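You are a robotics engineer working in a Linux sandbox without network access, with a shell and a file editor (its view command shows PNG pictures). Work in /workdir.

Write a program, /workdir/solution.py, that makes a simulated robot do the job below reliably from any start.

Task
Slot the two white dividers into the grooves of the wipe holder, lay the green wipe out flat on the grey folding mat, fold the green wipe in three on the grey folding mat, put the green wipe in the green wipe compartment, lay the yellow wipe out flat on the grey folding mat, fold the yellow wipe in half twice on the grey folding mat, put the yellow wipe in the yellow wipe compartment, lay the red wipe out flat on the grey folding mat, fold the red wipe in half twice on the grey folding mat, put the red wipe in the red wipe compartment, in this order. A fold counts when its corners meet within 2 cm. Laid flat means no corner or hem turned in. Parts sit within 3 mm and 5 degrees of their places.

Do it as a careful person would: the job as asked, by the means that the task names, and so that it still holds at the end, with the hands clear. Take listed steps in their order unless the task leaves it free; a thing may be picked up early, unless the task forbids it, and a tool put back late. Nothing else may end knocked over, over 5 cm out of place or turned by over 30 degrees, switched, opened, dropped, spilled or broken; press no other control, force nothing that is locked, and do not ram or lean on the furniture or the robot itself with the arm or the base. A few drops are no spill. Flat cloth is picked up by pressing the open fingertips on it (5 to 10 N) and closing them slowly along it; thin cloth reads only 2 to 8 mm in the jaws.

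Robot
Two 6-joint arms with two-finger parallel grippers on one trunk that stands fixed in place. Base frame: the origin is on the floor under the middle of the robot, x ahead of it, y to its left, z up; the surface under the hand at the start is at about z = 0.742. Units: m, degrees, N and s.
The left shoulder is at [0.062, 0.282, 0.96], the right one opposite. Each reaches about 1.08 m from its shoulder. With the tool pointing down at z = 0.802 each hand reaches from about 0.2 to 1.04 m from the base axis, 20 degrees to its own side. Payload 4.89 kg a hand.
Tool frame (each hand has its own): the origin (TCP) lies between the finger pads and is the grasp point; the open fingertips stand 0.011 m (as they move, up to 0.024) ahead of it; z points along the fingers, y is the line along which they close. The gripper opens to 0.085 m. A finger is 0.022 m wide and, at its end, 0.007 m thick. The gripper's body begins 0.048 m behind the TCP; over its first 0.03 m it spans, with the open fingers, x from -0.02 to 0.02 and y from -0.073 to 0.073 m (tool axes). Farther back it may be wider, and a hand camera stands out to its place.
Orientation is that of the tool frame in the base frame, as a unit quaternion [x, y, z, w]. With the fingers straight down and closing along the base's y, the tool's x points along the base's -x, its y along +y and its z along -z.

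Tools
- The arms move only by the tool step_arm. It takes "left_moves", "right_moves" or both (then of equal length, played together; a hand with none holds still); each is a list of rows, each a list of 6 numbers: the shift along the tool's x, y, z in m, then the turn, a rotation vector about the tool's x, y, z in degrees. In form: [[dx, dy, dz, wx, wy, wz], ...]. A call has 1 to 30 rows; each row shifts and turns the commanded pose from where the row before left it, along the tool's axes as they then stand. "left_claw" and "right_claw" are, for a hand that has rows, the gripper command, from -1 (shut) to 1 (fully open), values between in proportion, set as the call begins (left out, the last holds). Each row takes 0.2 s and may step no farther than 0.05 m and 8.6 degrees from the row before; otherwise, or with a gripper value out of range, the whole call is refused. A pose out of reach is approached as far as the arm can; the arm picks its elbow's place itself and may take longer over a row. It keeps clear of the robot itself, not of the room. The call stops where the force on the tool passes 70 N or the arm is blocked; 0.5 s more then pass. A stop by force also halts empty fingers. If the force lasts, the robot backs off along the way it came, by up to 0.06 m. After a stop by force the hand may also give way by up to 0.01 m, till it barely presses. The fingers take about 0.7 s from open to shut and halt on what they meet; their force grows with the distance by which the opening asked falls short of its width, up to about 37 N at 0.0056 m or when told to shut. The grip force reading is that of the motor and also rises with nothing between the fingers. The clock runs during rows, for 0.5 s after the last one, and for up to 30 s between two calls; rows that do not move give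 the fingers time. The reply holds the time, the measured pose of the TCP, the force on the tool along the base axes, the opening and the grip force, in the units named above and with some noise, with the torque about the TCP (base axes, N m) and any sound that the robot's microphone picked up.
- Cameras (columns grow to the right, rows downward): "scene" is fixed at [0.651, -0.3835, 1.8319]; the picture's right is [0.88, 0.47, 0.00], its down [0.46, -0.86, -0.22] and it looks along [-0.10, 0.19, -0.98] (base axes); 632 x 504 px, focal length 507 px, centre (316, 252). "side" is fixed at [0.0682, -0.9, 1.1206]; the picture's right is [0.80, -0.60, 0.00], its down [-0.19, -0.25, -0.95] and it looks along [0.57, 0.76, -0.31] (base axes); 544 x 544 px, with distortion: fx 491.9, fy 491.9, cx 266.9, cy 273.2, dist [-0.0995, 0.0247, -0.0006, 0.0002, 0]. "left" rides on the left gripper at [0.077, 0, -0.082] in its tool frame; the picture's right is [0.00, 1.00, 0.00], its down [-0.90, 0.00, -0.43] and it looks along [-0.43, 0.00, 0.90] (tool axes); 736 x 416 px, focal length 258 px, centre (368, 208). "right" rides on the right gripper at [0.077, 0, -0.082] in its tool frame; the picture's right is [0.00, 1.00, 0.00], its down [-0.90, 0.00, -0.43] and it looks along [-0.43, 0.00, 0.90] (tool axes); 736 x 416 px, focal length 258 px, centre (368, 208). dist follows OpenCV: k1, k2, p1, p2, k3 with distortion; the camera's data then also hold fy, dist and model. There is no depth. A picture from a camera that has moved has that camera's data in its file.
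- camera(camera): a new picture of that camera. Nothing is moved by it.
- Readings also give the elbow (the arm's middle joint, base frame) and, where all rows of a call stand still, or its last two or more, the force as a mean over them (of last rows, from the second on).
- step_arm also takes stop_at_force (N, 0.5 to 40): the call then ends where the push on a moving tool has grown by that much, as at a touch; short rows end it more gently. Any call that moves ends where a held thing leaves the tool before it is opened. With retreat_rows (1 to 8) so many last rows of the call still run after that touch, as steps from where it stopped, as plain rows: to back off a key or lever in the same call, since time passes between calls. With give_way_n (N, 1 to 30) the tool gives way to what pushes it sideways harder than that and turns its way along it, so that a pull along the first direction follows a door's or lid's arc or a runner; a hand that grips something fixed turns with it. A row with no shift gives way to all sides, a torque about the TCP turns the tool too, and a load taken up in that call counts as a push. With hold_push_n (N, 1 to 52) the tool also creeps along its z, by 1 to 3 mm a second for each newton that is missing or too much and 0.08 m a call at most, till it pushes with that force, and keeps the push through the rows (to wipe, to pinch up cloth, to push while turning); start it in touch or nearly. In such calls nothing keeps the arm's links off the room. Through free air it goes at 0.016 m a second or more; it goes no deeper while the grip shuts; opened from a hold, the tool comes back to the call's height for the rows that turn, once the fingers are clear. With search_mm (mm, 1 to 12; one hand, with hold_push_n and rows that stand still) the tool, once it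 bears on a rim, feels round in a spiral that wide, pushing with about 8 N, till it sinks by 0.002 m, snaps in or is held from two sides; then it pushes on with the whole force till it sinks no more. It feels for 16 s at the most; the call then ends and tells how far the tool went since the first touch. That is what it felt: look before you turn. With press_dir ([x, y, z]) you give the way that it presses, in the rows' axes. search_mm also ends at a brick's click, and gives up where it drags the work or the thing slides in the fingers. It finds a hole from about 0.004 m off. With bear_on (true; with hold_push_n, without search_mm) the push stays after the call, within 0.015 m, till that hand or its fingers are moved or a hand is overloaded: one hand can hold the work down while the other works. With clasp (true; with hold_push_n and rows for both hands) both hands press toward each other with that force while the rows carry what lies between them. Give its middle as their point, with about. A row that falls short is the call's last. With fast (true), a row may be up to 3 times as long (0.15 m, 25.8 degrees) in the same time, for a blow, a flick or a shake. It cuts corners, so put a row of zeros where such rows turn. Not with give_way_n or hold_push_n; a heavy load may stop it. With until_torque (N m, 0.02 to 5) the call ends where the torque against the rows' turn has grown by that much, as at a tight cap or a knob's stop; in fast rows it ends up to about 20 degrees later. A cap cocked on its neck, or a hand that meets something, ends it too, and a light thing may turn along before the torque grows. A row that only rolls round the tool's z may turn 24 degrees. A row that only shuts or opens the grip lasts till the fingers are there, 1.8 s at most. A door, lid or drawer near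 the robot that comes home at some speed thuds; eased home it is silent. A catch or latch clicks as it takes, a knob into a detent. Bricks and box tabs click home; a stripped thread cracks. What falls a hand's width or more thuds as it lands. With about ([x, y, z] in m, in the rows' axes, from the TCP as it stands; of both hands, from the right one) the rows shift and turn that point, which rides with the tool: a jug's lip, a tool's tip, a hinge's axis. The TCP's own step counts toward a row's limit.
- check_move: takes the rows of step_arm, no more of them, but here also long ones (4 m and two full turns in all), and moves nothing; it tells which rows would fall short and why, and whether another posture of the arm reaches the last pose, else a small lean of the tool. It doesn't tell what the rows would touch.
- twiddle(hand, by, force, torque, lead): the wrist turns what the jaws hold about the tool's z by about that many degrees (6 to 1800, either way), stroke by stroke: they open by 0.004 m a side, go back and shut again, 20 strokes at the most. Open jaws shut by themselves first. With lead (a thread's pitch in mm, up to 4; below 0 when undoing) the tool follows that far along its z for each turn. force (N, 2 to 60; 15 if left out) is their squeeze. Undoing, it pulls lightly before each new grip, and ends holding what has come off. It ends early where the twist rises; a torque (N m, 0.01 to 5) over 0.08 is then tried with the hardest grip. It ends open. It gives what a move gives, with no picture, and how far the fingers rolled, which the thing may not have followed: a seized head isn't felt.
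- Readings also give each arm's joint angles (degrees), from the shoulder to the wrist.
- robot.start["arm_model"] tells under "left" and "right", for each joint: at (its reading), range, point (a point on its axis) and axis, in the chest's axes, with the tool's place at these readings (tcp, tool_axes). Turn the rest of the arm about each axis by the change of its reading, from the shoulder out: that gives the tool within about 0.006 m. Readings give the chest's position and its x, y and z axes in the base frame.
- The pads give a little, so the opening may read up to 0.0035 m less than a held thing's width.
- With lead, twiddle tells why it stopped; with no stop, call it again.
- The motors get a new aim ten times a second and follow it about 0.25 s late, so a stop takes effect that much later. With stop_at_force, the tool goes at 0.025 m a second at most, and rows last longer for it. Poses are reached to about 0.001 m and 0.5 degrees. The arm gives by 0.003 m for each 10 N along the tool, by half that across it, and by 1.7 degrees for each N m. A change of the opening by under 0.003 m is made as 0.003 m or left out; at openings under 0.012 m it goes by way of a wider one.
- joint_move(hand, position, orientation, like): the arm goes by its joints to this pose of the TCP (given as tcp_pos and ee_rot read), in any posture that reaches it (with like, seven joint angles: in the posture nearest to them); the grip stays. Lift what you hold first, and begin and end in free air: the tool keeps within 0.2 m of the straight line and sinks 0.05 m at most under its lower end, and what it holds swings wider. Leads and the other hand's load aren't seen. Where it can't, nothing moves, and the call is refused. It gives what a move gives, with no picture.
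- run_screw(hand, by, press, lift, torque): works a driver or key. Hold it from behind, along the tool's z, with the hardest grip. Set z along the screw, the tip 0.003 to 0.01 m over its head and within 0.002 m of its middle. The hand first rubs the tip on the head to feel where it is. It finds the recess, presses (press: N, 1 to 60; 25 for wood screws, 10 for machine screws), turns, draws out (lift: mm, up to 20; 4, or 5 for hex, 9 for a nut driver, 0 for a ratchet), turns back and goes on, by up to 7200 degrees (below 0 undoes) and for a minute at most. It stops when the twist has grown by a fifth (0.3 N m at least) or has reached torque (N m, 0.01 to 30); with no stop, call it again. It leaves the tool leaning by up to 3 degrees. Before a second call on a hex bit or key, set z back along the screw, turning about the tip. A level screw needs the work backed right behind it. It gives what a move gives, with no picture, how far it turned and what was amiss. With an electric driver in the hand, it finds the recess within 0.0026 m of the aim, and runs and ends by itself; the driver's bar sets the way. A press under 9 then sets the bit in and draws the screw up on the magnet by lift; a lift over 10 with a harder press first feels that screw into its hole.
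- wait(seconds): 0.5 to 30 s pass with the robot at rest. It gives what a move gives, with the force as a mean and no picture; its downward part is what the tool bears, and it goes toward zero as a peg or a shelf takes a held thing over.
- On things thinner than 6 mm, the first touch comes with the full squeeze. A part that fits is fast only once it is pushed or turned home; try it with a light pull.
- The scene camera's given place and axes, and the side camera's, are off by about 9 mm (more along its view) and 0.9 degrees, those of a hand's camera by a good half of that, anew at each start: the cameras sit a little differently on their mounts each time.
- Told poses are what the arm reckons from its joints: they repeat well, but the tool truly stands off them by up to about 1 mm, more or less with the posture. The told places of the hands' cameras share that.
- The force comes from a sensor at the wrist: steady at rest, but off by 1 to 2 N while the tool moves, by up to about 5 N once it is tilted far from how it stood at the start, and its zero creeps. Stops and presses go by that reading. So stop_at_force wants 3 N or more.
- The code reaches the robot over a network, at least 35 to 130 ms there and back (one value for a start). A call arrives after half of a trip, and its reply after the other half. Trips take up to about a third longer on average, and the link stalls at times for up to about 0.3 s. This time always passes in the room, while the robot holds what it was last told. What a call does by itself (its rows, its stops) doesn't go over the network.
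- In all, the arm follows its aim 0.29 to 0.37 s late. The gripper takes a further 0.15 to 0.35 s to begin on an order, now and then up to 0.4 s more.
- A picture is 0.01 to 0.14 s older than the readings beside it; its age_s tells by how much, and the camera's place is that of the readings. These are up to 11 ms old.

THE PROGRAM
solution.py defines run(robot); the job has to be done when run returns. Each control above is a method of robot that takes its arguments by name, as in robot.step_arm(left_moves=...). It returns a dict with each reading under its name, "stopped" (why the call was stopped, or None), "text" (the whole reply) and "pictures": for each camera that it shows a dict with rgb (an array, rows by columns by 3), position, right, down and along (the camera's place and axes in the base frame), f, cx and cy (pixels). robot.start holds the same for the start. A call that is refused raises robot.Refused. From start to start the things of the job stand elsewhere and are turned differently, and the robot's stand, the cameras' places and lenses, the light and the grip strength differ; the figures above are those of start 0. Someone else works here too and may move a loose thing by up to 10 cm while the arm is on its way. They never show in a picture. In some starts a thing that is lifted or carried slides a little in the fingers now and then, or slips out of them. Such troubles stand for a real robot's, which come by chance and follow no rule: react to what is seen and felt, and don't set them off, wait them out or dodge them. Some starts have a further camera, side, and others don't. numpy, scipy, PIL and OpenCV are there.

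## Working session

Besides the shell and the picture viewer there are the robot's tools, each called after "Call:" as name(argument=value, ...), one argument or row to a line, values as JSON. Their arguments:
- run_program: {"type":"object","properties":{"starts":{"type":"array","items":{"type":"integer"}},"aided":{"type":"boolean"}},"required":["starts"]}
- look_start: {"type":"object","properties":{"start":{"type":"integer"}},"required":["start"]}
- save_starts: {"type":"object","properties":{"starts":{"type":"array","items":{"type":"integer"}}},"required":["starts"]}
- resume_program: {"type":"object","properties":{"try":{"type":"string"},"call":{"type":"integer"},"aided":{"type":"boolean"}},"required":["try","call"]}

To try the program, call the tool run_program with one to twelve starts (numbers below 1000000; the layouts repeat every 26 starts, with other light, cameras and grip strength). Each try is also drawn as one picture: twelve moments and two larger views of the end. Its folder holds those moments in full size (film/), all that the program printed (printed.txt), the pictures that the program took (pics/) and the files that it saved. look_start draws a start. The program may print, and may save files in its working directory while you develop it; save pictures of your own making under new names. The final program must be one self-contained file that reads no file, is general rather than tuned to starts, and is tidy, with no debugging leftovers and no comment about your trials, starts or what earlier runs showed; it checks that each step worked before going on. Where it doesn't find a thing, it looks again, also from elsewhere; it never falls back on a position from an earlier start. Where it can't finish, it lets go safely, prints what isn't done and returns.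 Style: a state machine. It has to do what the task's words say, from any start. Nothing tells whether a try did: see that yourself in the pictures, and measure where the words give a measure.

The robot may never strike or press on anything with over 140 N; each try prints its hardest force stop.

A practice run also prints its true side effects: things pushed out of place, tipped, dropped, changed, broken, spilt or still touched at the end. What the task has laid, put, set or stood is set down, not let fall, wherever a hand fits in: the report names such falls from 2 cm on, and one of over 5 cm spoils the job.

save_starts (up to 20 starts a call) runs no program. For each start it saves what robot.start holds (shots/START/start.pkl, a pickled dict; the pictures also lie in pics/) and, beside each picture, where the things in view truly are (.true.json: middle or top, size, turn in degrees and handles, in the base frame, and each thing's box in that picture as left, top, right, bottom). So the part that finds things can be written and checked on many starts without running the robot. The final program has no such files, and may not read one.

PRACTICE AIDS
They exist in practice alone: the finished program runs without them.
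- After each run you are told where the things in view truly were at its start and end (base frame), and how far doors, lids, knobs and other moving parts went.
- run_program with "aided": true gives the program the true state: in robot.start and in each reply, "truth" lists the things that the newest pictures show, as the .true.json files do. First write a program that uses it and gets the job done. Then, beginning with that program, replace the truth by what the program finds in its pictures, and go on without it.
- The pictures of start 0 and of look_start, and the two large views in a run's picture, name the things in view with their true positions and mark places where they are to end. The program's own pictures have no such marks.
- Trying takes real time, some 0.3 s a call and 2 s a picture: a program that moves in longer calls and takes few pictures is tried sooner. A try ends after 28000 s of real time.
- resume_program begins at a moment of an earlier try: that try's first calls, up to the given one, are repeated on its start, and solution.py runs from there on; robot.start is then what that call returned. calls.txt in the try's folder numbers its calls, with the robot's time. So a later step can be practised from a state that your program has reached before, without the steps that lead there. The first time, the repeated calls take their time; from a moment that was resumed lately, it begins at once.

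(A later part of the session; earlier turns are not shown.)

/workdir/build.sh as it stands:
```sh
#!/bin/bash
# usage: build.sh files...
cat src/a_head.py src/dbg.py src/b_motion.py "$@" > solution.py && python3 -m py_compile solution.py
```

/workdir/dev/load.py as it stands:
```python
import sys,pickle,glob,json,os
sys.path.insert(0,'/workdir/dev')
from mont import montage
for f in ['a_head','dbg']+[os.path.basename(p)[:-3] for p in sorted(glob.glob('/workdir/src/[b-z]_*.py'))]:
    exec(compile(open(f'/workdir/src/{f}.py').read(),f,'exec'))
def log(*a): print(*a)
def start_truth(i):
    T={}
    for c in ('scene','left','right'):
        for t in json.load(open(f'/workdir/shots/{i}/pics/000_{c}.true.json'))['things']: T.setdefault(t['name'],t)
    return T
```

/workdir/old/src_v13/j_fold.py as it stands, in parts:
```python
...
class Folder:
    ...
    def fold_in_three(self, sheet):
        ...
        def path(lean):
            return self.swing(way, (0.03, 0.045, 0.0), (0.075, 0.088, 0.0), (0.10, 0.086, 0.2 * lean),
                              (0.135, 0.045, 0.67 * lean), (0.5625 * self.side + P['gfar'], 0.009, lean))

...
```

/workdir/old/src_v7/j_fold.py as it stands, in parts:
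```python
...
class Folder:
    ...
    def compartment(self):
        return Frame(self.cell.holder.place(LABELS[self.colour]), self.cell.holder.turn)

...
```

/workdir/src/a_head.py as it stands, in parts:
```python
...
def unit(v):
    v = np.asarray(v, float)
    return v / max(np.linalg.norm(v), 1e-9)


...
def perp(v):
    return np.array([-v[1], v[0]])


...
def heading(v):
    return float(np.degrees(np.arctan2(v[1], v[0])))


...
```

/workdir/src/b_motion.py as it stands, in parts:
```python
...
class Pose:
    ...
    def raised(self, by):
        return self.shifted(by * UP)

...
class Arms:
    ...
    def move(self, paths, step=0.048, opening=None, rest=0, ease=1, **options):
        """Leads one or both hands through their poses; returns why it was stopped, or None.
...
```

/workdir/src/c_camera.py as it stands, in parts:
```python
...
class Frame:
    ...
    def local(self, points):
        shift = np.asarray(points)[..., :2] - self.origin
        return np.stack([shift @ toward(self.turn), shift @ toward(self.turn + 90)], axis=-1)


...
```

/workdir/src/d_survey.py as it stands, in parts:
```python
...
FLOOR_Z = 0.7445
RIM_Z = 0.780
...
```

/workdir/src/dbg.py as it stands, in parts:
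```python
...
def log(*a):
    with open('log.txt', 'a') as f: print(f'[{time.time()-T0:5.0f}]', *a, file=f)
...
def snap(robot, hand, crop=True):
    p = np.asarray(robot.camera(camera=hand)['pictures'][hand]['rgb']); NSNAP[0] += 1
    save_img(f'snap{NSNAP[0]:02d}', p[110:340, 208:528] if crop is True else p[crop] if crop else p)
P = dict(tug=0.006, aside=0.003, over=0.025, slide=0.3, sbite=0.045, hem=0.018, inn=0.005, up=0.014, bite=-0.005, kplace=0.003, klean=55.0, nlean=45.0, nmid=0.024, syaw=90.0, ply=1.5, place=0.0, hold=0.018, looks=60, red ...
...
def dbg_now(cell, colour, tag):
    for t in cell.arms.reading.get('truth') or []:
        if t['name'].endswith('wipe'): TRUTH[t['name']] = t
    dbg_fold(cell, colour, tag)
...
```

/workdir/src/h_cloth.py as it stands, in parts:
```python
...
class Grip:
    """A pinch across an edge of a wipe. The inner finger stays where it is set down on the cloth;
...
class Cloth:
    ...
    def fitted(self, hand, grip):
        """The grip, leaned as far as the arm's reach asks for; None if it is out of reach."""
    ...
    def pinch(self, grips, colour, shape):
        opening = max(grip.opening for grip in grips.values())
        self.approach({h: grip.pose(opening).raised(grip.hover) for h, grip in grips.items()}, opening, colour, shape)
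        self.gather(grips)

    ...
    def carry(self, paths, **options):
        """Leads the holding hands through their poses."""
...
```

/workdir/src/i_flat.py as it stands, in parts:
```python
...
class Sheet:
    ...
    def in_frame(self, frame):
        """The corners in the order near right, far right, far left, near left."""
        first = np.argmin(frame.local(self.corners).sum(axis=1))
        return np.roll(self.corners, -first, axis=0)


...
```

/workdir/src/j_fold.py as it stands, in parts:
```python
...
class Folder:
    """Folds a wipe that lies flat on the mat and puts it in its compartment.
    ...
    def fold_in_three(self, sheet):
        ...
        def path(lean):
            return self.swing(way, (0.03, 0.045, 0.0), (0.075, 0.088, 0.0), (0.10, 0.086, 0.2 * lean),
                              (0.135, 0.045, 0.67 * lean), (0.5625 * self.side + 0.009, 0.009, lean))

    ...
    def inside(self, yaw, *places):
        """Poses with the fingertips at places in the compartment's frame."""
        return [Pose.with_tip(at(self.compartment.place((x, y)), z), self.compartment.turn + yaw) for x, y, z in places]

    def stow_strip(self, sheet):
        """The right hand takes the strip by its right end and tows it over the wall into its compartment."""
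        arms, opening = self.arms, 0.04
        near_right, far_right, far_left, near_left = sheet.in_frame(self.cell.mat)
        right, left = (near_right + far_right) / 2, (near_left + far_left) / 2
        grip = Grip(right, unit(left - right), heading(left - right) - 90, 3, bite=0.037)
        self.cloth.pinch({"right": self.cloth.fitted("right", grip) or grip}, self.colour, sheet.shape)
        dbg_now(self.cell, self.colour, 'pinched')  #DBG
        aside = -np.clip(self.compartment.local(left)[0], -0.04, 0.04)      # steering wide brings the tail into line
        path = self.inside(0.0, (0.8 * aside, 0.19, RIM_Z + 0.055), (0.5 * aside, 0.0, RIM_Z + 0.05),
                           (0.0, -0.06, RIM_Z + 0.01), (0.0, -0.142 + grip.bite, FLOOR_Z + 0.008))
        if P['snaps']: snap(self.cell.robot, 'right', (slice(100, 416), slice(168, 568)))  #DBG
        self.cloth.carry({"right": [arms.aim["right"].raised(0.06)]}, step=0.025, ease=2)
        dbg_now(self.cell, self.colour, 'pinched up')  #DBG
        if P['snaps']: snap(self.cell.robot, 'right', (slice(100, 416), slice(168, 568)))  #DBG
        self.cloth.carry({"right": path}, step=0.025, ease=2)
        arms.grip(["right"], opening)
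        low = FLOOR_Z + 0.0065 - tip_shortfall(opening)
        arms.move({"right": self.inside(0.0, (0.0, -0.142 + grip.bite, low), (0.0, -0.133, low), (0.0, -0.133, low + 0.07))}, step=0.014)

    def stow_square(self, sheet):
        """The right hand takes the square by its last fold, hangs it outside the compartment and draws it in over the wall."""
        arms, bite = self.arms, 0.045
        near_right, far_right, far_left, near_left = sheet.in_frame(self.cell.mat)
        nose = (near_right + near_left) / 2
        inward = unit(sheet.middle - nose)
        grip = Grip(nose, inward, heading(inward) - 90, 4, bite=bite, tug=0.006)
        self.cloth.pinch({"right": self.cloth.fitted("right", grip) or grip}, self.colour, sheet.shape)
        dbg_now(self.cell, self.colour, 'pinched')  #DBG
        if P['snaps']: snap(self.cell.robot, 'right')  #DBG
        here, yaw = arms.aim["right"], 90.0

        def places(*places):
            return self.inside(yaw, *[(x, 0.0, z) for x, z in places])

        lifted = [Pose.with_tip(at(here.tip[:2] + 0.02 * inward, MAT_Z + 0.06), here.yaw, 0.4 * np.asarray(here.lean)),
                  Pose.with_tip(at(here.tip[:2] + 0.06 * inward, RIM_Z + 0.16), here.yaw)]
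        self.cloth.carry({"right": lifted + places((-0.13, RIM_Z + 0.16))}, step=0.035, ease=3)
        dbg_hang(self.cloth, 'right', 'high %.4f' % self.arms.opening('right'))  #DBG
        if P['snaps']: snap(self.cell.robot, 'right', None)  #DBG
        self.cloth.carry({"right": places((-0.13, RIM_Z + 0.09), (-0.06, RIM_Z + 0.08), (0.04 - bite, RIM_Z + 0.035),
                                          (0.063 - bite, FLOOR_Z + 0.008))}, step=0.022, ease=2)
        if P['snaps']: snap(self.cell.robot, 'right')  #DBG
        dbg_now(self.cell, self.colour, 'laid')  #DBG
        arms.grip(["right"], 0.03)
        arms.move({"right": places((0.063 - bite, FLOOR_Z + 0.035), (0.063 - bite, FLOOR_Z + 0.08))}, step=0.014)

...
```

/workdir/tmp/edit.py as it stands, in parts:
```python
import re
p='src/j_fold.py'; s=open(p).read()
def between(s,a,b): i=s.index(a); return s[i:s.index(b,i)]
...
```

View /workdir/tmp/v.png

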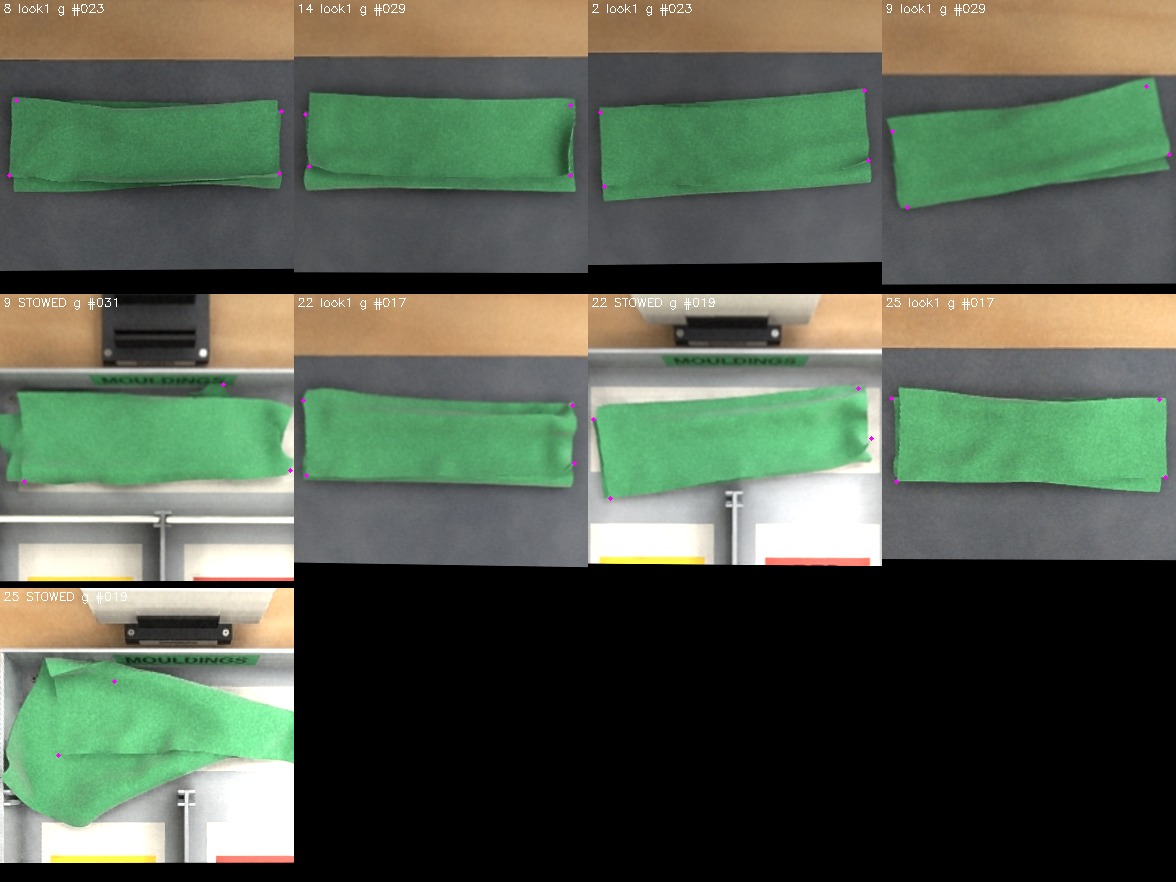

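```bash
cd /workdir; for r in 125_start9 125_start22 125_start25 092_start10 092_start19 078_start10 078_start19; do echo $r; awk '/STATE STOW/{p=1} /STATE CHECK_STOWED/{p=0} p' runs/$r/log.txt | grep "STAGE\|PINCH\|TRUE" | cut -c9-110 | tr '\n' ';'; echo; done; for k in 8 14 2 9 22 25; do echo $k;  grep -B12 -m1 "lean " runs/125_start$k/log.txt >/dev/null; awk '/TRUE look0/{a=$0} /SHEET/{b=$0} /PINCH/{c=$0} /\] lean /{print a; print c; exit}' runs/125_start$k/log.txt | cut -c9-120; grep -m1 OUT runs/125_start$k/log.txt | cut -c9-; done
```

```text
125_start9
STAGE r o44 F18 T0.11;STAGE r o36 F16 T0.31;STAGE r o28 F15 T0.36;STAGE r o20 F15 T0.23;STAGE r o13 F15 T0.12;PINCH [('r', 3, 0, 0.0032)];TRUE pinched g 0.31 110,141,2 29,115,5 100,-126,10 152,-123,5 ;TRUE pinched up g 0.32 110,141,1 30,113,8 98,-125,66 154,-123,5 ;
125_start22
STAGE r o43 F14 T-0.11;STAGE r o36 F14 T0.13;STAGE r o29 F15 T0.09;STAGE r o20 F16 T0.16;STAGE r o12 F13 T0.03;PINCH [('r', 3, 0, 0.0044)];TRUE pinched g 0.3 104,-116,1 68,-97,24 40,143,16 120,154,10 max2d 41 3d 47;TRUE pinched up g 0.29 101,-117,50 67,-98,82 35,126,14 116,135,9 max2d 39 3d 50;
125_start25
STAGE r o44 F18 T-0.04;STAGE r o36 F16 T0.13;STAGE r o29 F16 T0.15;STAGE r o20 F16 T0.05;STAGE r o12 F15 T-0.08;PINCH [('r', 3, 0, 0.01)];TRUE pinched g 0.32 28,145,15 114,156,10 109,-121,6 42,-106,20 ;TRUE pinched up g 0.34 24,142,13 112,156,13 111,-120,10 39,-107,73 ;
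092_start10
STAGE r o44 F19 T0.21;STAGE r o34 F18 T0.26;STAGE r o25 F15 T0.41;STAGE r o20 F14 T0.34;STAGE r o11 F17 T0.27;PINCH [('r', 3, 0, 0.0075)];TRUE pinched g 0.33 33,143,9 115,149,2 116,-118,4 38,-103,32 ;TRUE pinched up g 0.32 34,132,8 116,136,2 118,-113,57 37,-102,90 ;
092_start19
STAGE r o44 F19 T-0.02;STAGE r o36 F17 T0.10;STAGE r o28 F15 T0.25;STAGE r o20 F14 T0.22;STAGE r o14 F17 T0.14;PINCH [('r', 3, 0, 0.0072)];TRUE pinched g 0.34 100,-112,24 127,152,7 45,151,5 57,-97,35 ;TRUE pinched up g 0.32 109,-120,58 125,138,10 44,136,5 55,-97,88 ;
078_start10
PINCH [('r', 3, 0, 0.0064)];TRUE pinched g 0.33 125,151,1 38,133,17 59,-101,30 128,-118,23 ;
078_start19
PINCH [('r', 3, 0, 0.0088)];TRUE pinched g 0.32 13,141,19 34,-109,11 75,-106,21 104,149,3 max2d 41 3d 42;
8
TRUE look0 g 0.98 132,-126,9 136,142,11 -137,150,3 -133,-117,14 
PINCH [('l', 'R', 0, 0.0029), ('r', 'R', 0, 0.0023)]
STATE DRAW_OUT ['green'] 81
14
TRUE look0 g 0.97 -142,-125,11 -141,140,15 125,148,14 128,-124,12 
PINCH [('l', 'R', 0, 0.0035), ('r', 'R', 0, 0.0027)]
STATE DRAW_OUT ['green'] 25
2
TRUE look0 g 0.97 -134,-139,13 -152,130,3 123,143,1 129,-126,14 
PINCH [('l', 'R', 0, 0.0039), ('r', 'R', 0, 0.0037)]
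STATE DRAW_OUT ['green'] 86
9
TRUE look0 g 0.99 128,140,1 -143,102,1 -103,-173,1 166,-123,6 
PINCH [('l', 'R', 0, 0.0024), ('r', 'R', 0, 0.0024)]
STATE DRAW_OUT ['green'] 88
22
TRUE look0 g 0.98 125,-123,15 -134,-109,14 -133,162,5 140,150,12 
PINCH [('l', 'R', 0, 0.0023), ('r', 'R', 0, 0.0071)]
STATE DRAW_OUT ['green'] 15
25
TRUE look0 g 0.97 -134,163,4 137,148,14 125,-123,12 -145,-114,2 
PINCH [('l', 'R', 0, 0.0028), ('r', 'R', 0, 0.0036)]
STATE DRAW_OUT ['green'] 15
```

```bash
cd /workdir; python3 - <<'E'
def sub(f,a,b):
    s=open(f).read(); assert s.count(a)==1,(f,a,s.count(a)); open(f,'w').write(s.replace(a,b))
f='src/j_fold.py'
sub(f,"0.5625 * self.side + 0.009","0.5625 * self.side + P['gfar']")
s=open(f).read(); a=s.index("    def stow_strip"); b=s.index("    def stow_square")
s=s[:a]+'''    def stow_strip(self, sheet):
        """The right hand takes the strip by its lower fold, near its right end, and tows it over the wall into its compartment."""
        arms, bite, lead = self.arms, P['gbite'], P['lead']
        near_right, far_right, far_left, near_left = sheet.in_frame(self.cell.mat)
        along = unit(near_left - near_right)
        grip = Grip(near_right + lead * along, -perp(along), heading(along), 3, bite=bite, tug=P['gtug'])
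        self.cloth.pinch({"right": self.cloth.fitted("right", grip) or grip}, self.colour, sheet.shape)
        dbg_now(self.cell, self.colour, 'pinched')  #DBG
        aside = -np.clip(self.compartment.local((near_left + far_left) / 2)[0], -0.04, 0.04)      # steering wide brings the tail into line
        x, y = bite - 0.05, lead - 0.14
        if P['snaps']: snap(self.cell.robot, 'right')  #DBG
        self.cloth.carry({"right": [arms.aim["right"].raised(0.075)]}, step=0.025, ease=2)
        dbg_now(self.cell, self.colour, 'pinched up')  #DBG
        if P['snaps']: snap(self.cell.robot, 'right')  #DBG
        self.cloth.carry({"right": self.inside(90.0, (x + 0.8 * aside, y + 0.31, RIM_Z + 0.07), (x + 0.5 * aside, y + 0.12, RIM_Z + 0.06),
                                               (x + P['gside'], y + 0.045, FLOOR_Z + 0.055))}, step=0.025, ease=2)
        if P['snaps']: snap(self.cell.robot, 'right')  #DBG
        self.cloth.carry({"right": self.inside(90.0, (x, y, FLOOR_Z + 0.008))}, step=0.018)
        dbg_now(self.cell, self.colour, 'laid')  #DBG
        if P['snaps']: snap(self.cell.robot, 'right')  #DBG
        arms.grip(["right"], 0.03)
        arms.move({"right": self.inside(90.0, (x, y, FLOOR_Z + 0.035), (x, y, FLOOR_Z + 0.08))}, step=0.014)

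'''+s[b:]
open(f,'w').write(s)
s=open('src/dbg.py').read()
import re
s=re.sub(r"P = dict\(.*\)\n","P = dict(snaps=False, film='', tents=False, gfar=-0.004, gbite=0.04, lead=0.05, gtug=0.0, gside=0.02)\n",s)
open('src/dbg.py','w').write(s)
E
cat >> dev/one.py <<'E'
_m = Folder.is_true
def _t(self, *a):
    ok = _m(self, *a); log('VERDICT', ok)
    return ok or P.get('lenient', False)
Folder.is_true = _t
E
cat > dev/plan.py <<'E'
V = [dict(lead=0.035, gside=0.02), dict(lead=0.06, gside=0.02), dict(lead=0.06, gside=0.0, gtug=0.005), dict(lead=0.045, gside=0.035, gbite=0.032)]
PLAN = {k: (['green'], dict(until=150, lenient=True, snaps=True, **V[i % 4])) for i, k in enumerate((25, 22, 8, 2, 10, 19, 0, 3, 5, 7, 12, 16))}
E
./build.sh src/[c-k]_*.py dev/plan.py dev/one.py; N=9 python3 dev/pick.py 125 'look[12] [yr]' 0.16 4 0.9 21 0; grep -h "SIZE\|TRUE look0\|SHEET\|'R'" runs/125_start0/log.txt | tail -5 | cut -c9-140
```

```text
SIZE 1 [[4.0, 2.0], [4.0, 5.0]] blunt 9 setback 0 dent [1. 3. 2. 2.]
TRUE look0 r 0.25 80,11,3 50,60,1 70,15,16 68,31,5 max2d 34 3d 34
SHEET [140. 153. 147. 133.] miss [ 8. 13.  8.  9.] dent [3. 1. 2. 2.] 4 True
TRUE look0 r 0.28 -22,-39,3 -24,-1,16 120,151,17 106,128,12 max2d 38 3d 40
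SHEET [ 89. 228. 114. 271.] miss [18.  8.  8. 24.] dent [ 7. 32.  8.  8.] 30 True
```

View /workdir/tmp/v.png

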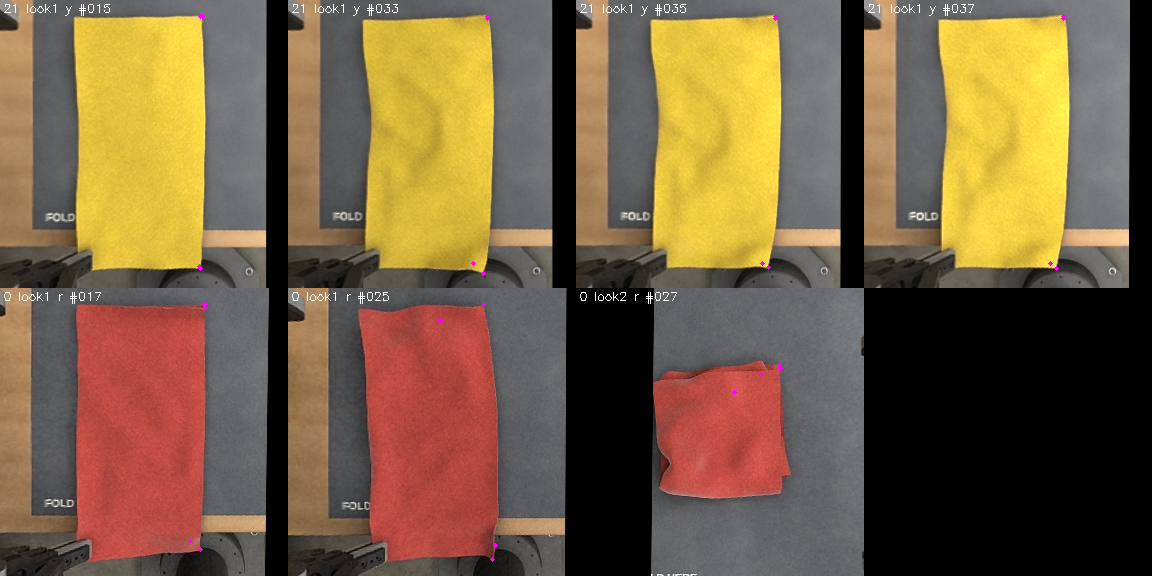

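Call:
run_program(
  starts=[25,22,8,2,10,19,0,3,5,7,12,16],
  aided=true,
)

```text
start 25: the program ran to its end; ended at 193 s after 119 calls; force stops 0; side effects: none; picture: runs/126_start25/film.png
truly, at the start (base frame, m): white divider middle [0.801, -0.415, 0.78], turned -90.0 degrees; white divider middle [0.845, -0.415, 0.78], turned -90.0 degrees; green wipe middle [0.884, -0.012, 0.754], its own corners [[0.921, 0.024, 0.741], [0.871, 0.094, 0.754], [0.845, -0.086, 0.741], [0.919, -0.132, 0.743]], 34% lying open; grey folding mat top [0.588, -0.055, 0.741], turned -90.0 degrees; green wipe compartment top [0.694, -0.423, 0.744], turned -90.0 degrees; yellow wipe middle [0.515, 0.273, 0.758], its own corners [[0.486, 0.245, 0.741], [0.527, 0.172, 0.756], [0.548, 0.354, 0.741], [0.473, 0.37, 0.742]], 26% lying open; yellow wipe compartment top [0.532, -0.337, 0.744], turned -90.0 degrees; red wipe middle [0.769, 0.358, 0.755], its own corners [[0.744, 0.371, 0.741], [0.663, 0.355, 0.746], [0.847, 0.315, 0.741], [0.867, 0.367, 0.741]], 34% lying open; red wipe compartment top [0.532, -0.509, 0.744], turned -90.0 degrees
truly, at the end (base frame, m): white divider middle [0.801, -0.415, 0.78], turned -90.0 degrees; white divider middle [0.845, -0.415, 0.78], turned -90.0 degrees; green wipe middle [0.698, -0.421, 0.748], its own corners [[0.753, -0.554, 0.755], [0.669, -0.56, 0.766], [0.631, -0.298, 0.746], [0.736, -0.282, 0.748]], 37% lying open; grey folding mat top [0.588, -0.055, 0.741], turned -90.0 degrees; green wipe compartment top [0.694, -0.423, 0.744], turned -90.0 degrees; yellow wipe middle [0.515, 0.273, 0.758], its own corners [[0.486, 0.245, 0.741], [0.527, 0.172, 0.756], [0.548, 0.354, 0.741], [0.473, 0.37,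 0.742]], 26% lying open; yellow wipe compartment top [0.532, -0.337, 0.744], turned -90.0 degrees; red wipe middle [0.769, 0.358, 0.755], its own corners [[0.744, 0.371, 0.741], [0.663, 0.355, 0.746], [0.847, 0.315, 0.741], [0.867, 0.367, 0.741]], 34% lying open; red wipe compartment top [0.532, -0.509, 0.744], turned -90.0 degrees
the green wipe does not lie well in its compartment
Not done: the green wipe

start 22: the program ran to its end; ended at 179 s after 103 calls; force stops 0; side effects: none; picture: runs/126_start22/film.png
truly, at the start (base frame, m): white divider middle [0.701, -0.365, 0.78], turned -90.0 degrees; white divider middle [0.745, -0.365, 0.78], turned -90.0 degrees; green wipe middle [0.773, 0.044, 0.754], its own corners [[0.785, 0.085, 0.741], [0.719, 0.136, 0.751], [0.746, -0.054, 0.741], [0.843, -0.058, 0.743]], 34% lying open; grey folding mat top [0.488, -0.005, 0.741], turned -90.0 degrees; green wipe compartment top [0.594, -0.373, 0.744], turned -90.0 degrees; yellow wipe middle [0.43, 0.308, 0.756], its own corners [[0.41, 0.272, 0.741], [0.478, 0.209, 0.756], [0.455, 0.411, 0.741], [0.35, 0.363, 0.742]], 28% lying open; yellow wipe compartment top [0.432, -0.287, 0.744], turned -90.0 degrees; red wipe middle [0.723, 0.383, 0.755], its own corners [[0.694, 0.367, 0.741], [0.645, 0.306, 0.748], [0.828, 0.4, 0.741], [0.799, 0.49, 0.742]], 35% lying open; red wipe compartment top [0.432, -0.459, 0.744], turned -90.0 degrees
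truly, at the end (base frame, m): white divider middle [0.701, -0.365, 0.78], turned -90.0 degrees; white divider middle [0.745, -0.365, 0.78], turned -90.0 degrees; green wipe middle [0.602, -0.362, 0.75], its own corners [[0.648, -0.22, 0.757], [0.657, -0.463, 0.758], [0.56, -0.502, 0.758], [0.546, -0.241, 0.752]], 35% lying open; grey folding mat top [0.488, -0.005, 0.741], turned -90.0 degrees; green wipe compartment top [0.594, -0.373, 0.744], turned -90.0 degrees; yellow wipe middle [0.43, 0.308, 0.756], its own corners [[0.41, 0.272, 0.741], [0.478, 0.209, 0.756], [0.455, 0.411, 0.741], [0.35, 0.363, 0.742]], 28% lying open; yellow wipe compartment top [0.432, -0.287, 0.744], turned -90.0 degrees; red wipe middle [0.723, 0.383, 0.755], its own corners [[0.694, 0.367, 0.741], [0.645, 0.306, 0.748], [0.828, 0.4, 0.741], [0.799, 0.49, 0.742]], 35% lying open; red wipe compartment top [0.432, -0.459, 0.744], turned -90.0 degrees
the green wipe does not lie well in its compartment
Not done: the green wipe

start 8: the program ran to its end; ended at 181 s after 117 calls; force stops 0; side effects: none; picture: runs/126_start8/film.png
truly, at the start (base frame, m): white divider middle [0.701, -0.315, 0.78], turned -90.0 degrees; white divider middle [0.745, -0.315, 0.78], turned -90.0 degrees; green wipe middle [0.755, 0.122, 0.756], its own corners [[0.782, 0.16, 0.741], [0.712, 0.221, 0.763], [0.699, 0.025, 0.741], [0.831, 0.019, 0.745]], 33% lying open; grey folding mat top [0.488, 0.045, 0.741], turned -90.0 degrees; green wipe compartment top [0.594, -0.323, 0.744], turned -90.0 degrees; yellow wipe middle [0.431, 0.362, 0.756], its own corners [[0.416, 0.325, 0.741], [0.477, 0.258, 0.759], [0.478, 0.458, 0.741], [0.368, 0.451, 0.741]], 34% lying open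; yellow wipe compartment top [0.432, -0.237, 0.744], turned -90.0 degrees; red wipe middle [0.689, 0.459, 0.755], its own corners [[0.654, 0.463, 0.741], [0.623, 0.381, 0.756], [0.783, 0.444, 0.741], [0.747, 0.572, 0.742]], 36% lying open; red wipe compartment top [0.432, -0.409, 0.744], turned -90.0 degrees
truly, at the end (base frame, m): white divider middle [0.701, -0.315, 0.78], turned -90.0 degrees; white divider middle [0.745, -0.315, 0.78], turned -90.0 degrees; green wipe middle [0.52, 0.102, 0.751], its own corners [[0.503, 0.096, 0.742], [0.397, -0.022, 0.757], [0.464, 0.077, 0.742], [0.623, 0.235, 0.751]], 54% lying open; grey folding mat top [0.488, 0.045, 0.741], turned -90.0 degrees; green wipe compartment top [0.594, -0.323, 0.744], turned -90.0 degrees; yellow wipe middle [0.431, 0.362, 0.756], its own corners [[0.416, 0.325, 0.741], [0.477, 0.258, 0.759], [0.478, 0.458, 0.741], [0.368, 0.451, 0.741]], 34% lying open; yellow wipe compartment top [0.432, -0.237, 0.744], turned -90.0 degrees; red wipe middle [0.689, 0.459, 0.755], its own corners [[0.654, 0.463, 0.741], [0.623, 0.381, 0.756], [0.783, 0.444, 0.741], [0.747, 0.572, 0.742]], 36% lying open; red wipe compartment top [0.432, -0.409, 0.744], turned -90.0 degrees
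the green wipe does not lie well in its compartment
Not done: the green wipe

start 2: the program ran to its end; ended at 137 s after 83 calls; force stops 0; side effects: none; picture: runs/126_start2/film.png
truly, at the start (base frame, m): white divider middle [0.751, -0.465, 0.78], turned -90.0 degrees; white divider middle [0.795, -0.465, 0.78], turned -90.0 degrees; green wipe middle [0.819, -0.05, 0.757], its own corners [[0.842, -0.022, 0.741], [0.789, 0.05, 0.756], [0.741, -0.131, 0.741], [0.886, -0.163, 0.742]], 36% lying open; grey folding mat top [0.538, -0.105, 0.741], turned -90.0 degrees; green wipe compartment top [0.644, -0.473, 0.744], turned -90.0 degrees; yellow wipe middle [0.497, 0.294, 0.757], its own corners [[0.483, 0.26, 0.741], [0.556, 0.209, 0.759], [0.536, 0.397, 0.741], [0.422, 0.389, 0.744]], 30% lying open; yellow wipe compartment top [0.482, -0.387, 0.744], turned -90.0 degrees; red wipe middle [0.749, 0.25, 0.756], its own corners [[0.721, 0.272, 0.741], [0.647, 0.233, 0.752], [0.825, 0.172, 0.741], [0.873, 0.306, 0.744]], 35% lying open; red wipe compartment top [0.482, -0.559, 0.744], turned -90.0 degrees
truly, at the end (base frame, m): white divider middle [0.751, -0.465, 0.78], turned -90.0 degrees; white divider middle [0.795, -0.465, 0.78], turned -90.0 degrees; green wipe middle [0.646, -0.476, 0.747], its own corners [[0.692, -0.612, 0.749], [0.691, -0.336, 0.751], [0.614, -0.343, 0.757], [0.606, -0.61, 0.762]], 36% lying open; grey folding mat top [0.538, -0.105, 0.741], turned -90.0 degrees; green wipe compartment top [0.644, -0.473, 0.744], turned -90.0 degrees; yellow wipe middle [0.497, 0.294, 0.757], its own corners [[0.483, 0.26, 0.741], [0.556, 0.209, 0.759], [0.536, 0.397, 0.741], [0.422, 0.389, 0.744]], 30%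 lying open; yellow wipe compartment top [0.482, -0.387, 0.744], turned -90.0 degrees; red wipe middle [0.749, 0.25, 0.756], its own corners [[0.721, 0.272, 0.741], [0.647, 0.233, 0.752], [0.825, 0.172, 0.741], [0.873, 0.306, 0.744]], 35% lying open; red wipe compartment top [0.482, -0.559, 0.744], turned -90.0 degrees
Done.

start 10: the program ran to its end; ended at 194 s after 121 calls; force stops 0; side effects: none; picture: runs/126_start10/film.png
truly, at the start (base frame, m): white divider middle [0.701, -0.315, 0.78], turned -90.0 degrees; white divider middle [0.745, -0.315, 0.78], turned -90.0 degrees; green wipe middle [0.745, 0.155, 0.755], its own corners [[0.745, 0.205, 0.741], [0.684, 0.24, 0.758], [0.688, 0.06, 0.741], [0.82, 0.063, 0.743]], 31% lying open; grey folding mat top [0.488, 0.045, 0.741], turned -90.0 degrees; green wipe compartment top [0.594, -0.323, 0.744], turned -90.0 degrees; yellow wipe middle [0.446, 0.356, 0.756], its own corners [[0.436, 0.321, 0.741], [0.494, 0.266, 0.748], [0.474, 0.457, 0.741], [0.403, 0.438, 0.741]], 33% lying open; yellow wipe compartment top [0.432, -0.237, 0.744], turned -90.0 degrees; red wipe middle [0.67, 0.39, 0.755], its own corners [[0.632, 0.413, 0.741], [0.57, 0.343, 0.756], [0.76, 0.35, 0.741], [0.769, 0.466, 0.742]], 33% lying open; red wipe compartment top [0.432, -0.409, 0.744], turned -90.0 degrees
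truly, at the end (base frame, m): white divider middle [0.701, -0.315, 0.78], turned -90.0 degrees; white divider middle [0.745, -0.315, 0.78], turned -90.0 degrees; green wipe middle [0.602, -0.317, 0.749], its own corners [[0.644, -0.178, 0.749], [0.565, -0.191, 0.753], [0.57, -0.454, 0.764], [0.567, -0.353, 0.745]], 34% lying open; grey folding mat top [0.488, 0.045, 0.741], turned -90.0 degrees; green wipe compartment top [0.594, -0.323, 0.744], turned -90.0 degrees; yellow wipe middle [0.446, 0.356, 0.756], its own corners [[0.436, 0.321, 0.741], [0.494, 0.266, 0.748], [0.474, 0.457, 0.741], [0.403, 0.438, 0.741]], 33% lying open; yellow wipe compartment top [0.432, -0.237, 0.744], turned -90.0 degrees; red wipe middle [0.67, 0.39, 0.755], its own corners [[0.632, 0.413, 0.741], [0.57, 0.343, 0.756], [0.76, 0.35, 0.741], [0.769, 0.466, 0.742]], 33% lying open; red wipe compartment top [0.432, -0.409, 0.744], turned -90.0 degrees
the green wipe does not lie well in its compartment
Not done: the green wipe

start 19: the program ran to its end; ended at 175 s after 104 calls; force stops 0; side effects: none; picture: runs/126_start19/film.png
truly, at the start (base frame, m): white divider middle [0.851, -0.465, 0.78], turned -90.0 degrees; white divider middle [0.895, -0.465, 0.78], turned -90.0 degrees; green wipe middle [0.969, -0.031, 0.754], its own corners [[0.974, 0.008, 0.741], [0.905, 0.052, 0.756], [0.936, -0.126, 0.741], [1.061, -0.133, 0.742]], 34% lying open; grey folding mat top [0.638, -0.105, 0.741], turned -90.0 degrees; green wipe compartment top [0.744, -0.473, 0.744], turned -90.0 degrees; yellow wipe middle [0.587, 0.192, 0.756], its own corners [[0.573, 0.159, 0.741], [0.631, 0.101, 0.753], [0.638, 0.287, 0.741], [0.495, 0.291, 0.743]], 34%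 lying open; yellow wipe compartment top [0.582, -0.387, 0.744], turned -90.0 degrees; red wipe middle [0.883, 0.249, 0.755], its own corners [[0.842, 0.275, 0.741], [0.783, 0.221, 0.748], [0.967, 0.188, 0.741], [0.972, 0.299, 0.741]], 37% lying open; red wipe compartment top [0.582, -0.559, 0.744], turned -90.0 degrees
truly, at the end (base frame, m): white divider middle [0.851, -0.465, 0.78], turned -90.0 degrees; white divider middle [0.895, -0.465, 0.78], turned -90.0 degrees; green wipe middle [0.748, -0.472, 0.75], its own corners [[0.723, -0.61, 0.766], [0.778, -0.557, 0.745], [0.788, -0.334, 0.748], [0.713, -0.344, 0.749]], 33% lying open; grey folding mat top [0.638, -0.105, 0.741], turned -90.0 degrees; green wipe compartment top [0.744, -0.473, 0.744], turned -90.0 degrees; yellow wipe middle [0.587, 0.192, 0.756], its own corners [[0.573, 0.159, 0.741], [0.631, 0.101, 0.753], [0.638, 0.287, 0.741], [0.495, 0.291, 0.743]], 34% lying open; yellow wipe compartment top [0.582, -0.387, 0.744], turned -90.0 degrees; red wipe middle [0.883, 0.249, 0.755], its own corners [[0.842, 0.275, 0.741], [0.783, 0.221, 0.748], [0.967, 0.188, 0.741], [0.972, 0.299, 0.741]], 37% lying open; red wipe compartment top [0.582, -0.559, 0.744], turned -90.0 degrees
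the green wipe does not lie well in its compartment
Not done: the green wipe

start 0: the program ran to its end; ended at 155 s after 101 calls; force stops 0; side effects: none; picture: runs/126_start0/film.png
truly, at the start (base frame, m): white divider middle [0.751, -0.365, 0.78], turned -90.0 degrees; white divider middle [0.795, -0.365, 0.78], turned -90.0 degrees; green wipe middle [0.797, 0.071, 0.754], its own corners [[0.825, 0.111, 0.741], [0.758, 0.168, 0.753], [0.774, -0.025, 0.741], [0.88, 0.017, 0.743]], 29% lying open; grey folding mat top [0.538, -0.005, 0.741], turned -90.0 degrees; green wipe compartment top [0.644, -0.373, 0.744], turned -90.0 degrees; yellow wipe middle [0.503, 0.321, 0.756], its own corners [[0.481, 0.269, 0.741], [0.549, 0.222, 0.754], [0.501, 0.393, 0.744], [0.45, 0.409, 0.741]], 35% lying open; yellow wipe compartment top [0.482, -0.287, 0.744], turned -90.0 degrees; red wipe middle [0.726, 0.407, 0.757], its own corners [[0.687, 0.435, 0.741], [0.633, 0.367, 0.76], [0.809, 0.396, 0.741], [0.765, 0.482, 0.743]], 26% lying open; red wipe compartment top [0.482, -0.459, 0.744], turned -90.0 degrees
truly, at the end (base frame, m): white divider middle [0.751, -0.365, 0.78], turned -90.0 degrees; white divider middle [0.795, -0.365, 0.78], turned -90.0 degrees; green wipe middle [0.643, -0.296, 0.756], its own corners [[0.604, -0.471, 0.754], [0.642, -0.25, 0.759], [0.63, -0.138, 0.742], [0.566, -0.226, 0.747]], 39% lying open; grey folding mat top [0.538, -0.005, 0.741], turned -90.0 degrees; green wipe compartment top [0.644, -0.373, 0.744], turned -90.0 degrees; yellow wipe middle [0.503, 0.321, 0.756], its own corners [[0.481, 0.269, 0.741], [0.549, 0.222, 0.754], [0.501, 0.393, 0.744], [0.45, 0.409, 0.741]], 35% lying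 open; yellow wipe compartment top [0.482, -0.287, 0.744], turned -90.0 degrees; red wipe middle [0.726, 0.407, 0.757], its own corners [[0.687, 0.435, 0.741], [0.633, 0.367, 0.76], [0.809, 0.396, 0.741], [0.765, 0.482, 0.743]], 26% lying open; red wipe compartment top [0.482, -0.459, 0.744], turned -90.0 degrees
the green wipe does not lie well in its compartment
Not done: the green wipe

start 3: the program ran to its end; ended at 172 s after 103 calls; force stops 0; side effects: none; picture: runs/126_start3/film.png
truly, at the start (base frame, m): white divider middle [0.851, -0.365, 0.78], turned -90.0 degrees; white divider middle [0.895, -0.365, 0.78], turned -90.0 degrees; green wipe middle [0.965, 0.05, 0.755], its own corners [[0.987, 0.089, 0.741], [0.927, 0.143, 0.749], [0.958, -0.041, 0.741], [1.034, -0.049, 0.743]], 30% lying open; grey folding mat top [0.638, -0.005, 0.741], turned -90.0 degrees; green wipe compartment top [0.744, -0.373, 0.744], turned -90.0 degrees; yellow wipe middle [0.571, 0.346, 0.757], its own corners [[0.56, 0.313, 0.741], [0.637, 0.269, 0.752], [0.578, 0.431, 0.741], [0.498, 0.413, 0.741]], 34% lying open; yellow wipe compartment top [0.582, -0.287, 0.744], turned -90.0 degrees; red wipe middle [0.848, 0.358, 0.757], its own corners [[0.817, 0.393, 0.741], [0.754, 0.327, 0.765], [0.925, 0.272, 0.741], [0.938, 0.363, 0.741]], 29% lying open; red wipe compartment top [0.582, -0.459, 0.744], turned -90.0 degrees
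truly, at the end (base frame, m): white divider middle [0.851, -0.365, 0.78], turned -90.0 degrees; white divider middle [0.895, -0.365, 0.78], turned -90.0 degrees; green wipe middle [0.743, -0.377, 0.751], its own corners [[0.701, -0.246, 0.75], [0.721, -0.511, 0.762], [0.695, -0.474, 0.746], [0.781, -0.238, 0.745]], 33% lying open; grey folding mat top [0.638, -0.005, 0.741], turned -90.0 degrees; green wipe compartment top [0.744, -0.373, 0.744], turned -90.0 degrees; yellow wipe middle [0.571, 0.346, 0.757], its own corners [[0.56, 0.313, 0.741], [0.637, 0.269, 0.752], [0.578, 0.431, 0.741], [0.498, 0.413, 0.741]], 34% lying open; yellow wipe compartment top [0.582, -0.287, 0.744], turned -90.0 degrees; red wipe middle [0.848, 0.358, 0.757], its own corners [[0.817, 0.393, 0.741], [0.754, 0.327, 0.765], [0.925, 0.272, 0.741], [0.938, 0.363, 0.741]], 29% lying open; red wipe compartment top [0.582, -0.459, 0.744], turned -90.0 degrees
Done.

start 5: the program ran to its end; ended at 167 s after 103 calls; force stops 0; side effects: none; picture: runs/126_start5/film.png
truly, at the start (base frame, m): white divider middle [0.801, -0.365, 0.78], turned -90.0 degrees; white divider middle [0.845, -0.365, 0.78], turned -90.0 degrees; green wipe middle [0.883, 0.09, 0.757], its own corners [[0.896, 0.126, 0.741], [0.83, 0.182, 0.761], [0.881, -0.026, 0.75], [0.893, 0.008, 0.741]], 28% lying open; grey folding mat top [0.588, -0.005, 0.741], turned -90.0 degrees; green wipe compartment top [0.694, -0.373, 0.744], turned -90.0 degrees; yellow wipe middle [0.545, 0.321, 0.755], its own corners [[0.543, 0.292, 0.741], [0.601, 0.228, 0.755], [0.515, 0.383, 0.743], [0.524, 0.403, 0.741]], 26% lying open; yellow wipe compartment top [0.532, -0.287, 0.744], turned -90.0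 degrees; red wipe middle [0.814, 0.385, 0.754], its own corners [[0.773, 0.41, 0.741], [0.715, 0.346, 0.751], [0.909, 0.335, 0.741], [0.929, 0.454, 0.743]], 33% lying open; red wipe compartment top [0.532, -0.459, 0.744], turned -90.0 degrees
truly, at the end (base frame, m): white divider middle [0.801, -0.365, 0.78], turned -90.0 degrees; white divider middle [0.845, -0.365, 0.78], turned -90.0 degrees; green wipe middle [0.702, -0.371, 0.751], its own corners [[0.748, -0.237, 0.747], [0.667, -0.244, 0.753], [0.676, -0.505, 0.774], [0.68, -0.411, 0.745]], 31% lying open; grey folding mat top [0.588, -0.005, 0.741], turned -90.0 degrees; green wipe compartment top [0.694, -0.373, 0.744], turned -90.0 degrees; yellow wipe middle [0.545, 0.321, 0.755], its own corners [[0.543, 0.292, 0.741], [0.601, 0.228, 0.755], [0.515, 0.383, 0.743], [0.524, 0.403, 0.741]], 26% lying open; yellow wipe compartment top [0.532, -0.287, 0.744], turned -90.0 degrees; red wipe middle [0.814, 0.385, 0.754], its own corners [[0.773, 0.41, 0.741], [0.715, 0.346, 0.751], [0.909, 0.335, 0.741], [0.929, 0.454, 0.743]], 33% lying open; red wipe compartment top [0.532, -0.459, 0.744], turned -90.0 degrees
the green wipe does not lie well in its compartment
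Not done: the green wipe

start 7: the program ran to its end; ended at 210 s after 122 calls; force stops 0; side effects: none; picture: runs/126_start7/film.png
truly, at the start (base frame, m): white divider middle [0.851, -0.415, 0.78], turned -90.0 degrees; white divider middle [0.895, -0.415, 0.78], turned -90.0 degrees; green wipe middle [0.907, 0.023, 0.755], its own corners [[0.93, 0.065, 0.741], [0.858, 0.117, 0.767], [0.851, -0.068, 0.741], [0.956, -0.08, 0.743]], 30% lying open; grey folding mat top [0.638, -0.055, 0.741], turned -90.0 degrees; green wipe compartment top [0.744, -0.423, 0.744], turned -90.0 degrees; yellow wipe middle [0.571, 0.302, 0.757], its own corners [[0.551, 0.259, 0.741], [0.622, 0.212, 0.751], [0.58, 0.39, 0.742], [0.523, 0.387, 0.741]], 32% lying open; yellow wipe compartment top [0.582, -0.337, 0.744], turned -90.0 degrees; red wipe middle [0.816, 0.343, 0.756], its own corners [[0.774, 0.365, 0.741], [0.72, 0.298, 0.755], [0.907, 0.298, 0.741], [0.914, 0.45, 0.743]], 37% lying open; red wipe compartment top [0.582, -0.509, 0.744], turned -90.0 degrees
truly, at the end (base frame, m): white divider middle [0.851, -0.415, 0.78], turned -90.0 degrees; white divider middle [0.895, -0.415, 0.78], turned -90.0 degrees; green wipe middle [0.741, -0.414, 0.753], its own corners [[0.674, -0.306, 0.747], [0.781, -0.277, 0.757], [0.682, -0.433, 0.749], [0.705, -0.541, 0.758]], 34% lying open; grey folding mat top [0.638, -0.055, 0.741], turned -90.0 degrees; green wipe compartment top [0.744, -0.423, 0.744], turned -90.0 degrees; yellow wipe middle [0.571, 0.302, 0.757], its own corners [[0.551, 0.259, 0.741], [0.622, 0.212, 0.751], [0.58, 0.39, 0.742], [0.523, 0.387, 0.741]], 32% lying open; yellow wipe compartment top [0.582, -0.337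, 0.744], turned -90.0 degrees; red wipe middle [0.816, 0.343, 0.756], its own corners [[0.774, 0.365, 0.741], [0.72, 0.298, 0.755], [0.907, 0.298, 0.741], [0.914, 0.45, 0.743]], 37% lying open; red wipe compartment top [0.582, -0.509, 0.744], turned -90.0 degrees
the green wipe does not lie well in its compartment
Not done: the green wipe

start 12: the program ran to its end; ended at 163 s after 95 calls; force stops 0; side effects: none; picture: runs/126_start12/film.png
truly, at the start (base frame, m): white divider middle [0.801, -0.465, 0.78], turned -90.0 degrees; white divider middle [0.845, -0.465, 0.78], turned -90.0 degrees; green wipe middle [0.867, -0.039, 0.754], its own corners [[0.888, 0.01, 0.743], [0.821, 0.057, 0.749], [0.807, -0.134, 0.741], [0.923, -0.116, 0.741]], 39% lying open; grey folding mat top [0.588, -0.105, 0.741], turned -90.0 degrees; green wipe compartment top [0.694, -0.473, 0.744], turned -90.0 degrees; yellow wipe middle [0.526, 0.202, 0.757], its own corners [[0.503, 0.173, 0.742], [0.561, 0.104, 0.761], [0.592, 0.272, 0.741], [0.49, 0.306, 0.741]], 36% lying open; yellow wipe compartment top [0.532, -0.387, 0.744], turned -90.0 degrees; red wipe middle [0.819, 0.264, 0.756], its own corners [[0.78, 0.291, 0.741], [0.719, 0.223, 0.761], [0.906, 0.253, 0.741], [0.862, 0.34, 0.743]], 27% lying open; red wipe compartment top [0.532, -0.559, 0.744], turned -90.0 degrees
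truly, at the end (base frame, m): white divider middle [0.801, -0.465, 0.78], turned -90.0 degrees; white divider middle [0.845, -0.465, 0.78], turned -90.0 degrees; green wipe middle [0.64, -0.134, 0.747], its own corners [[0.493, -0.027, 0.742], [0.749, -0.019, 0.754], [0.69, -0.243, 0.745], [0.511, -0.187, 0.742]], 71% lying open; grey folding mat top [0.588, -0.105, 0.741], turned -90.0 degrees; green wipe compartment top [0.694, -0.473, 0.744], turned -90.0 degrees; yellow wipe middle [0.526, 0.202, 0.757], its own corners [[0.503, 0.173, 0.742], [0.561, 0.104, 0.761], [0.592, 0.272, 0.741], [0.49, 0.306, 0.741]], 36% lying open; yellow wipe compartment top [0.532, -0.387, 0.744], turned -90.0 degrees; red wipe middle [0.819, 0.264, 0.756], its own corners [[0.78, 0.291, 0.741], [0.719, 0.223, 0.761], [0.906, 0.253, 0.741], [0.862, 0.34, 0.743]], 27% lying open; red wipe compartment top [0.532, -0.559, 0.744], turned -90.0 degrees
spread: the pinch did not catch the wipe
Not done: the green wipe

start 16: the program ran to its end; ended at 189 s after 105 calls; force stops 0; side effects: none; picture: runs/126_start16/film.png
truly, at the start (base frame, m): white divider middle [0.751, -0.415, 0.78], turned -90.0 degrees; white divider middle [0.795, -0.415, 0.78], turned -90.0 degrees; green wipe middle [0.833, 0.011, 0.755], its own corners [[0.855, 0.045, 0.741], [0.796, 0.107, 0.76], [0.802, -0.076, 0.741], [0.864, -0.091, 0.742]], 28% lying open; grey folding mat top [0.538, -0.055, 0.741], turned -90.0 degrees; green wipe compartment top [0.644, -0.423, 0.744], turned -90.0 degrees; yellow wipe middle [0.468, 0.311, 0.755], its own corners [[0.447, 0.272, 0.741], [0.517, 0.211, 0.76], [0.494, 0.398, 0.741], [0.442, 0.415, 0.741]], 32% lying open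; yellow wipe compartment top [0.482, -0.337, 0.744], turned -90.0 degrees; red wipe middle [0.738, 0.342, 0.755], its own corners [[0.705, 0.367, 0.741], [0.626, 0.329, 0.763], [0.787, 0.333, 0.751], [0.844, 0.374, 0.742]], 30% lying open; red wipe compartment top [0.482, -0.509, 0.744], turned -90.0 degrees
truly, at the end (base frame, m): white divider middle [0.751, -0.415, 0.78], turned -90.0 degrees; white divider middle [0.795, -0.415, 0.78], turned -90.0 degrees; green wipe middle [0.535, -0.039, 0.744], its own corners [[0.406, 0.105, 0.749], [0.675, 0.088, 0.757], [0.665, -0.179, 0.753], [0.395, -0.17, 0.742]], 97% lying open; grey folding mat top [0.538, -0.055, 0.741], turned -90.0 degrees; green wipe compartment top [0.644, -0.423, 0.744], turned -90.0 degrees; yellow wipe middle [0.468, 0.311, 0.755], its own corners [[0.447, 0.272, 0.741], [0.517, 0.211, 0.76], [0.494, 0.398, 0.741], [0.442, 0.415, 0.741]], 32% lying open; yellow wipe compartment top [0.482, -0.337, 0.744], turned -90.0 degrees; red wipe middle [0.738, 0.342, 0.755], its own corners [[0.705, 0.367, 0.741], [0.626, 0.329, 0.763], [0.787, 0.333, 0.751], [0.844, 0.374, 0.742]], 30% lying open; red wipe compartment top [0.482, -0.509, 0.744], turned -90.0 degrees
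spread: the wipe slipped from the fingers
Not done: the green wipe
```

```bash
cd /workdir; for k in 25 22 8 2 10 19 0 3 5 7; do echo -n "$k "; grep -h "TRUE look1\|SIZE 1\|\] lean\|VERDICT" runs/126_start$k/log.txt | head -4 | cut -c9-120 | sed 's/TRUE look1 g//; s/dent.*//' | tr '\n' ' '; echo; done;  N=1 python3 dev/pick.py 126 'look1 g' 0.155 5 0.8 25 22 8 2 10 19 0 3 5 7; python3 -c "
import cv2,numpy as np
a=cv2.imread('tmp/v.png'); R=[]
for k in (25,22,10):
    R.append(np.hstack([cv2.resize(cv2.imread(f'runs/126_start{k}/snap{i:02d}.jpg'),(310,223)) for i in (1,2,3,4)]))
cv2.imwrite('tmp/v.png',np.vstack([a]+R))"
```

```text
25 lean 35  0.34 120,-119,12 34,-121,8 33,155,15 112,155,1  SIZE 1 [[4.0, -4.0], [8.0, 4.0]] blunt 5 setback 20  VERDICT False 
22 lean 45  0.37 118,161,9 123,-114,13 38,-127,15 15,149,10  SIZE 1 [[-2.0, 17.0], [18.0, 7.0]] blunt 12 setback 2  VERDICT False 
8 lean 45  0.36 127,149,5 130,-129,10 48,-132,17 45,139,16  SIZE 1 [[5.0, 3.0], [5.0, 8.0]] blunt 3 setback 13  VERDICT True 
2 lean 45  0.35 120,-123,11 113,155,11 33,152,15 33,-120,19  SIZE 1 [[3.0, 3.0], [7.0, 10.0]] blunt 4 setback -5  VERDICT True 
10 lean 45  0.36 120,153,7 45,147,10 34,-128,5 120,-125,12  SIZE 1 [[4.0, 3.0], [13.0, 7.0]] blunt 8 setback 14  VERDICT True 
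19 lean 20  0.34 30,-133,6 113,-134,10 114,142,3 36,138,5  SIZE 1 [[3.0, 5.0], [3.0, 2.0]] blunt 3 setback 12  VERDICT True 
0 lean 45  0.36 26,-125,5 39,139,15 126,147,9 112,-130,12  SIZE 1 [[5.0, 5.0], [6.0, 7.0]] blunt 4 setback 17  VERDICT False 
3 lean 25  0.36 21,146,10 34,-127,6 117,-124,8 108,152,1  SIZE 1 [[3.0, 5.0], [2.0, 8.0]] blunt 5 setback 0  VERDICT True 
5 lean 35  0.36 105,149,2 12,140,8 34,-130,10 124,-125,4  SIZE 1 [[5.0, 6.0], [5.0, 5.0]] blunt 6 setback 16  VERDICT False 
7 lean 25  0.37 10,148,24 107,154,12 126,-119,5 30,-120,16  SIZE 1 [[9.0, 14.0], [10.0, 3.0]] blunt 4 setback 10  VERDICT True 
```

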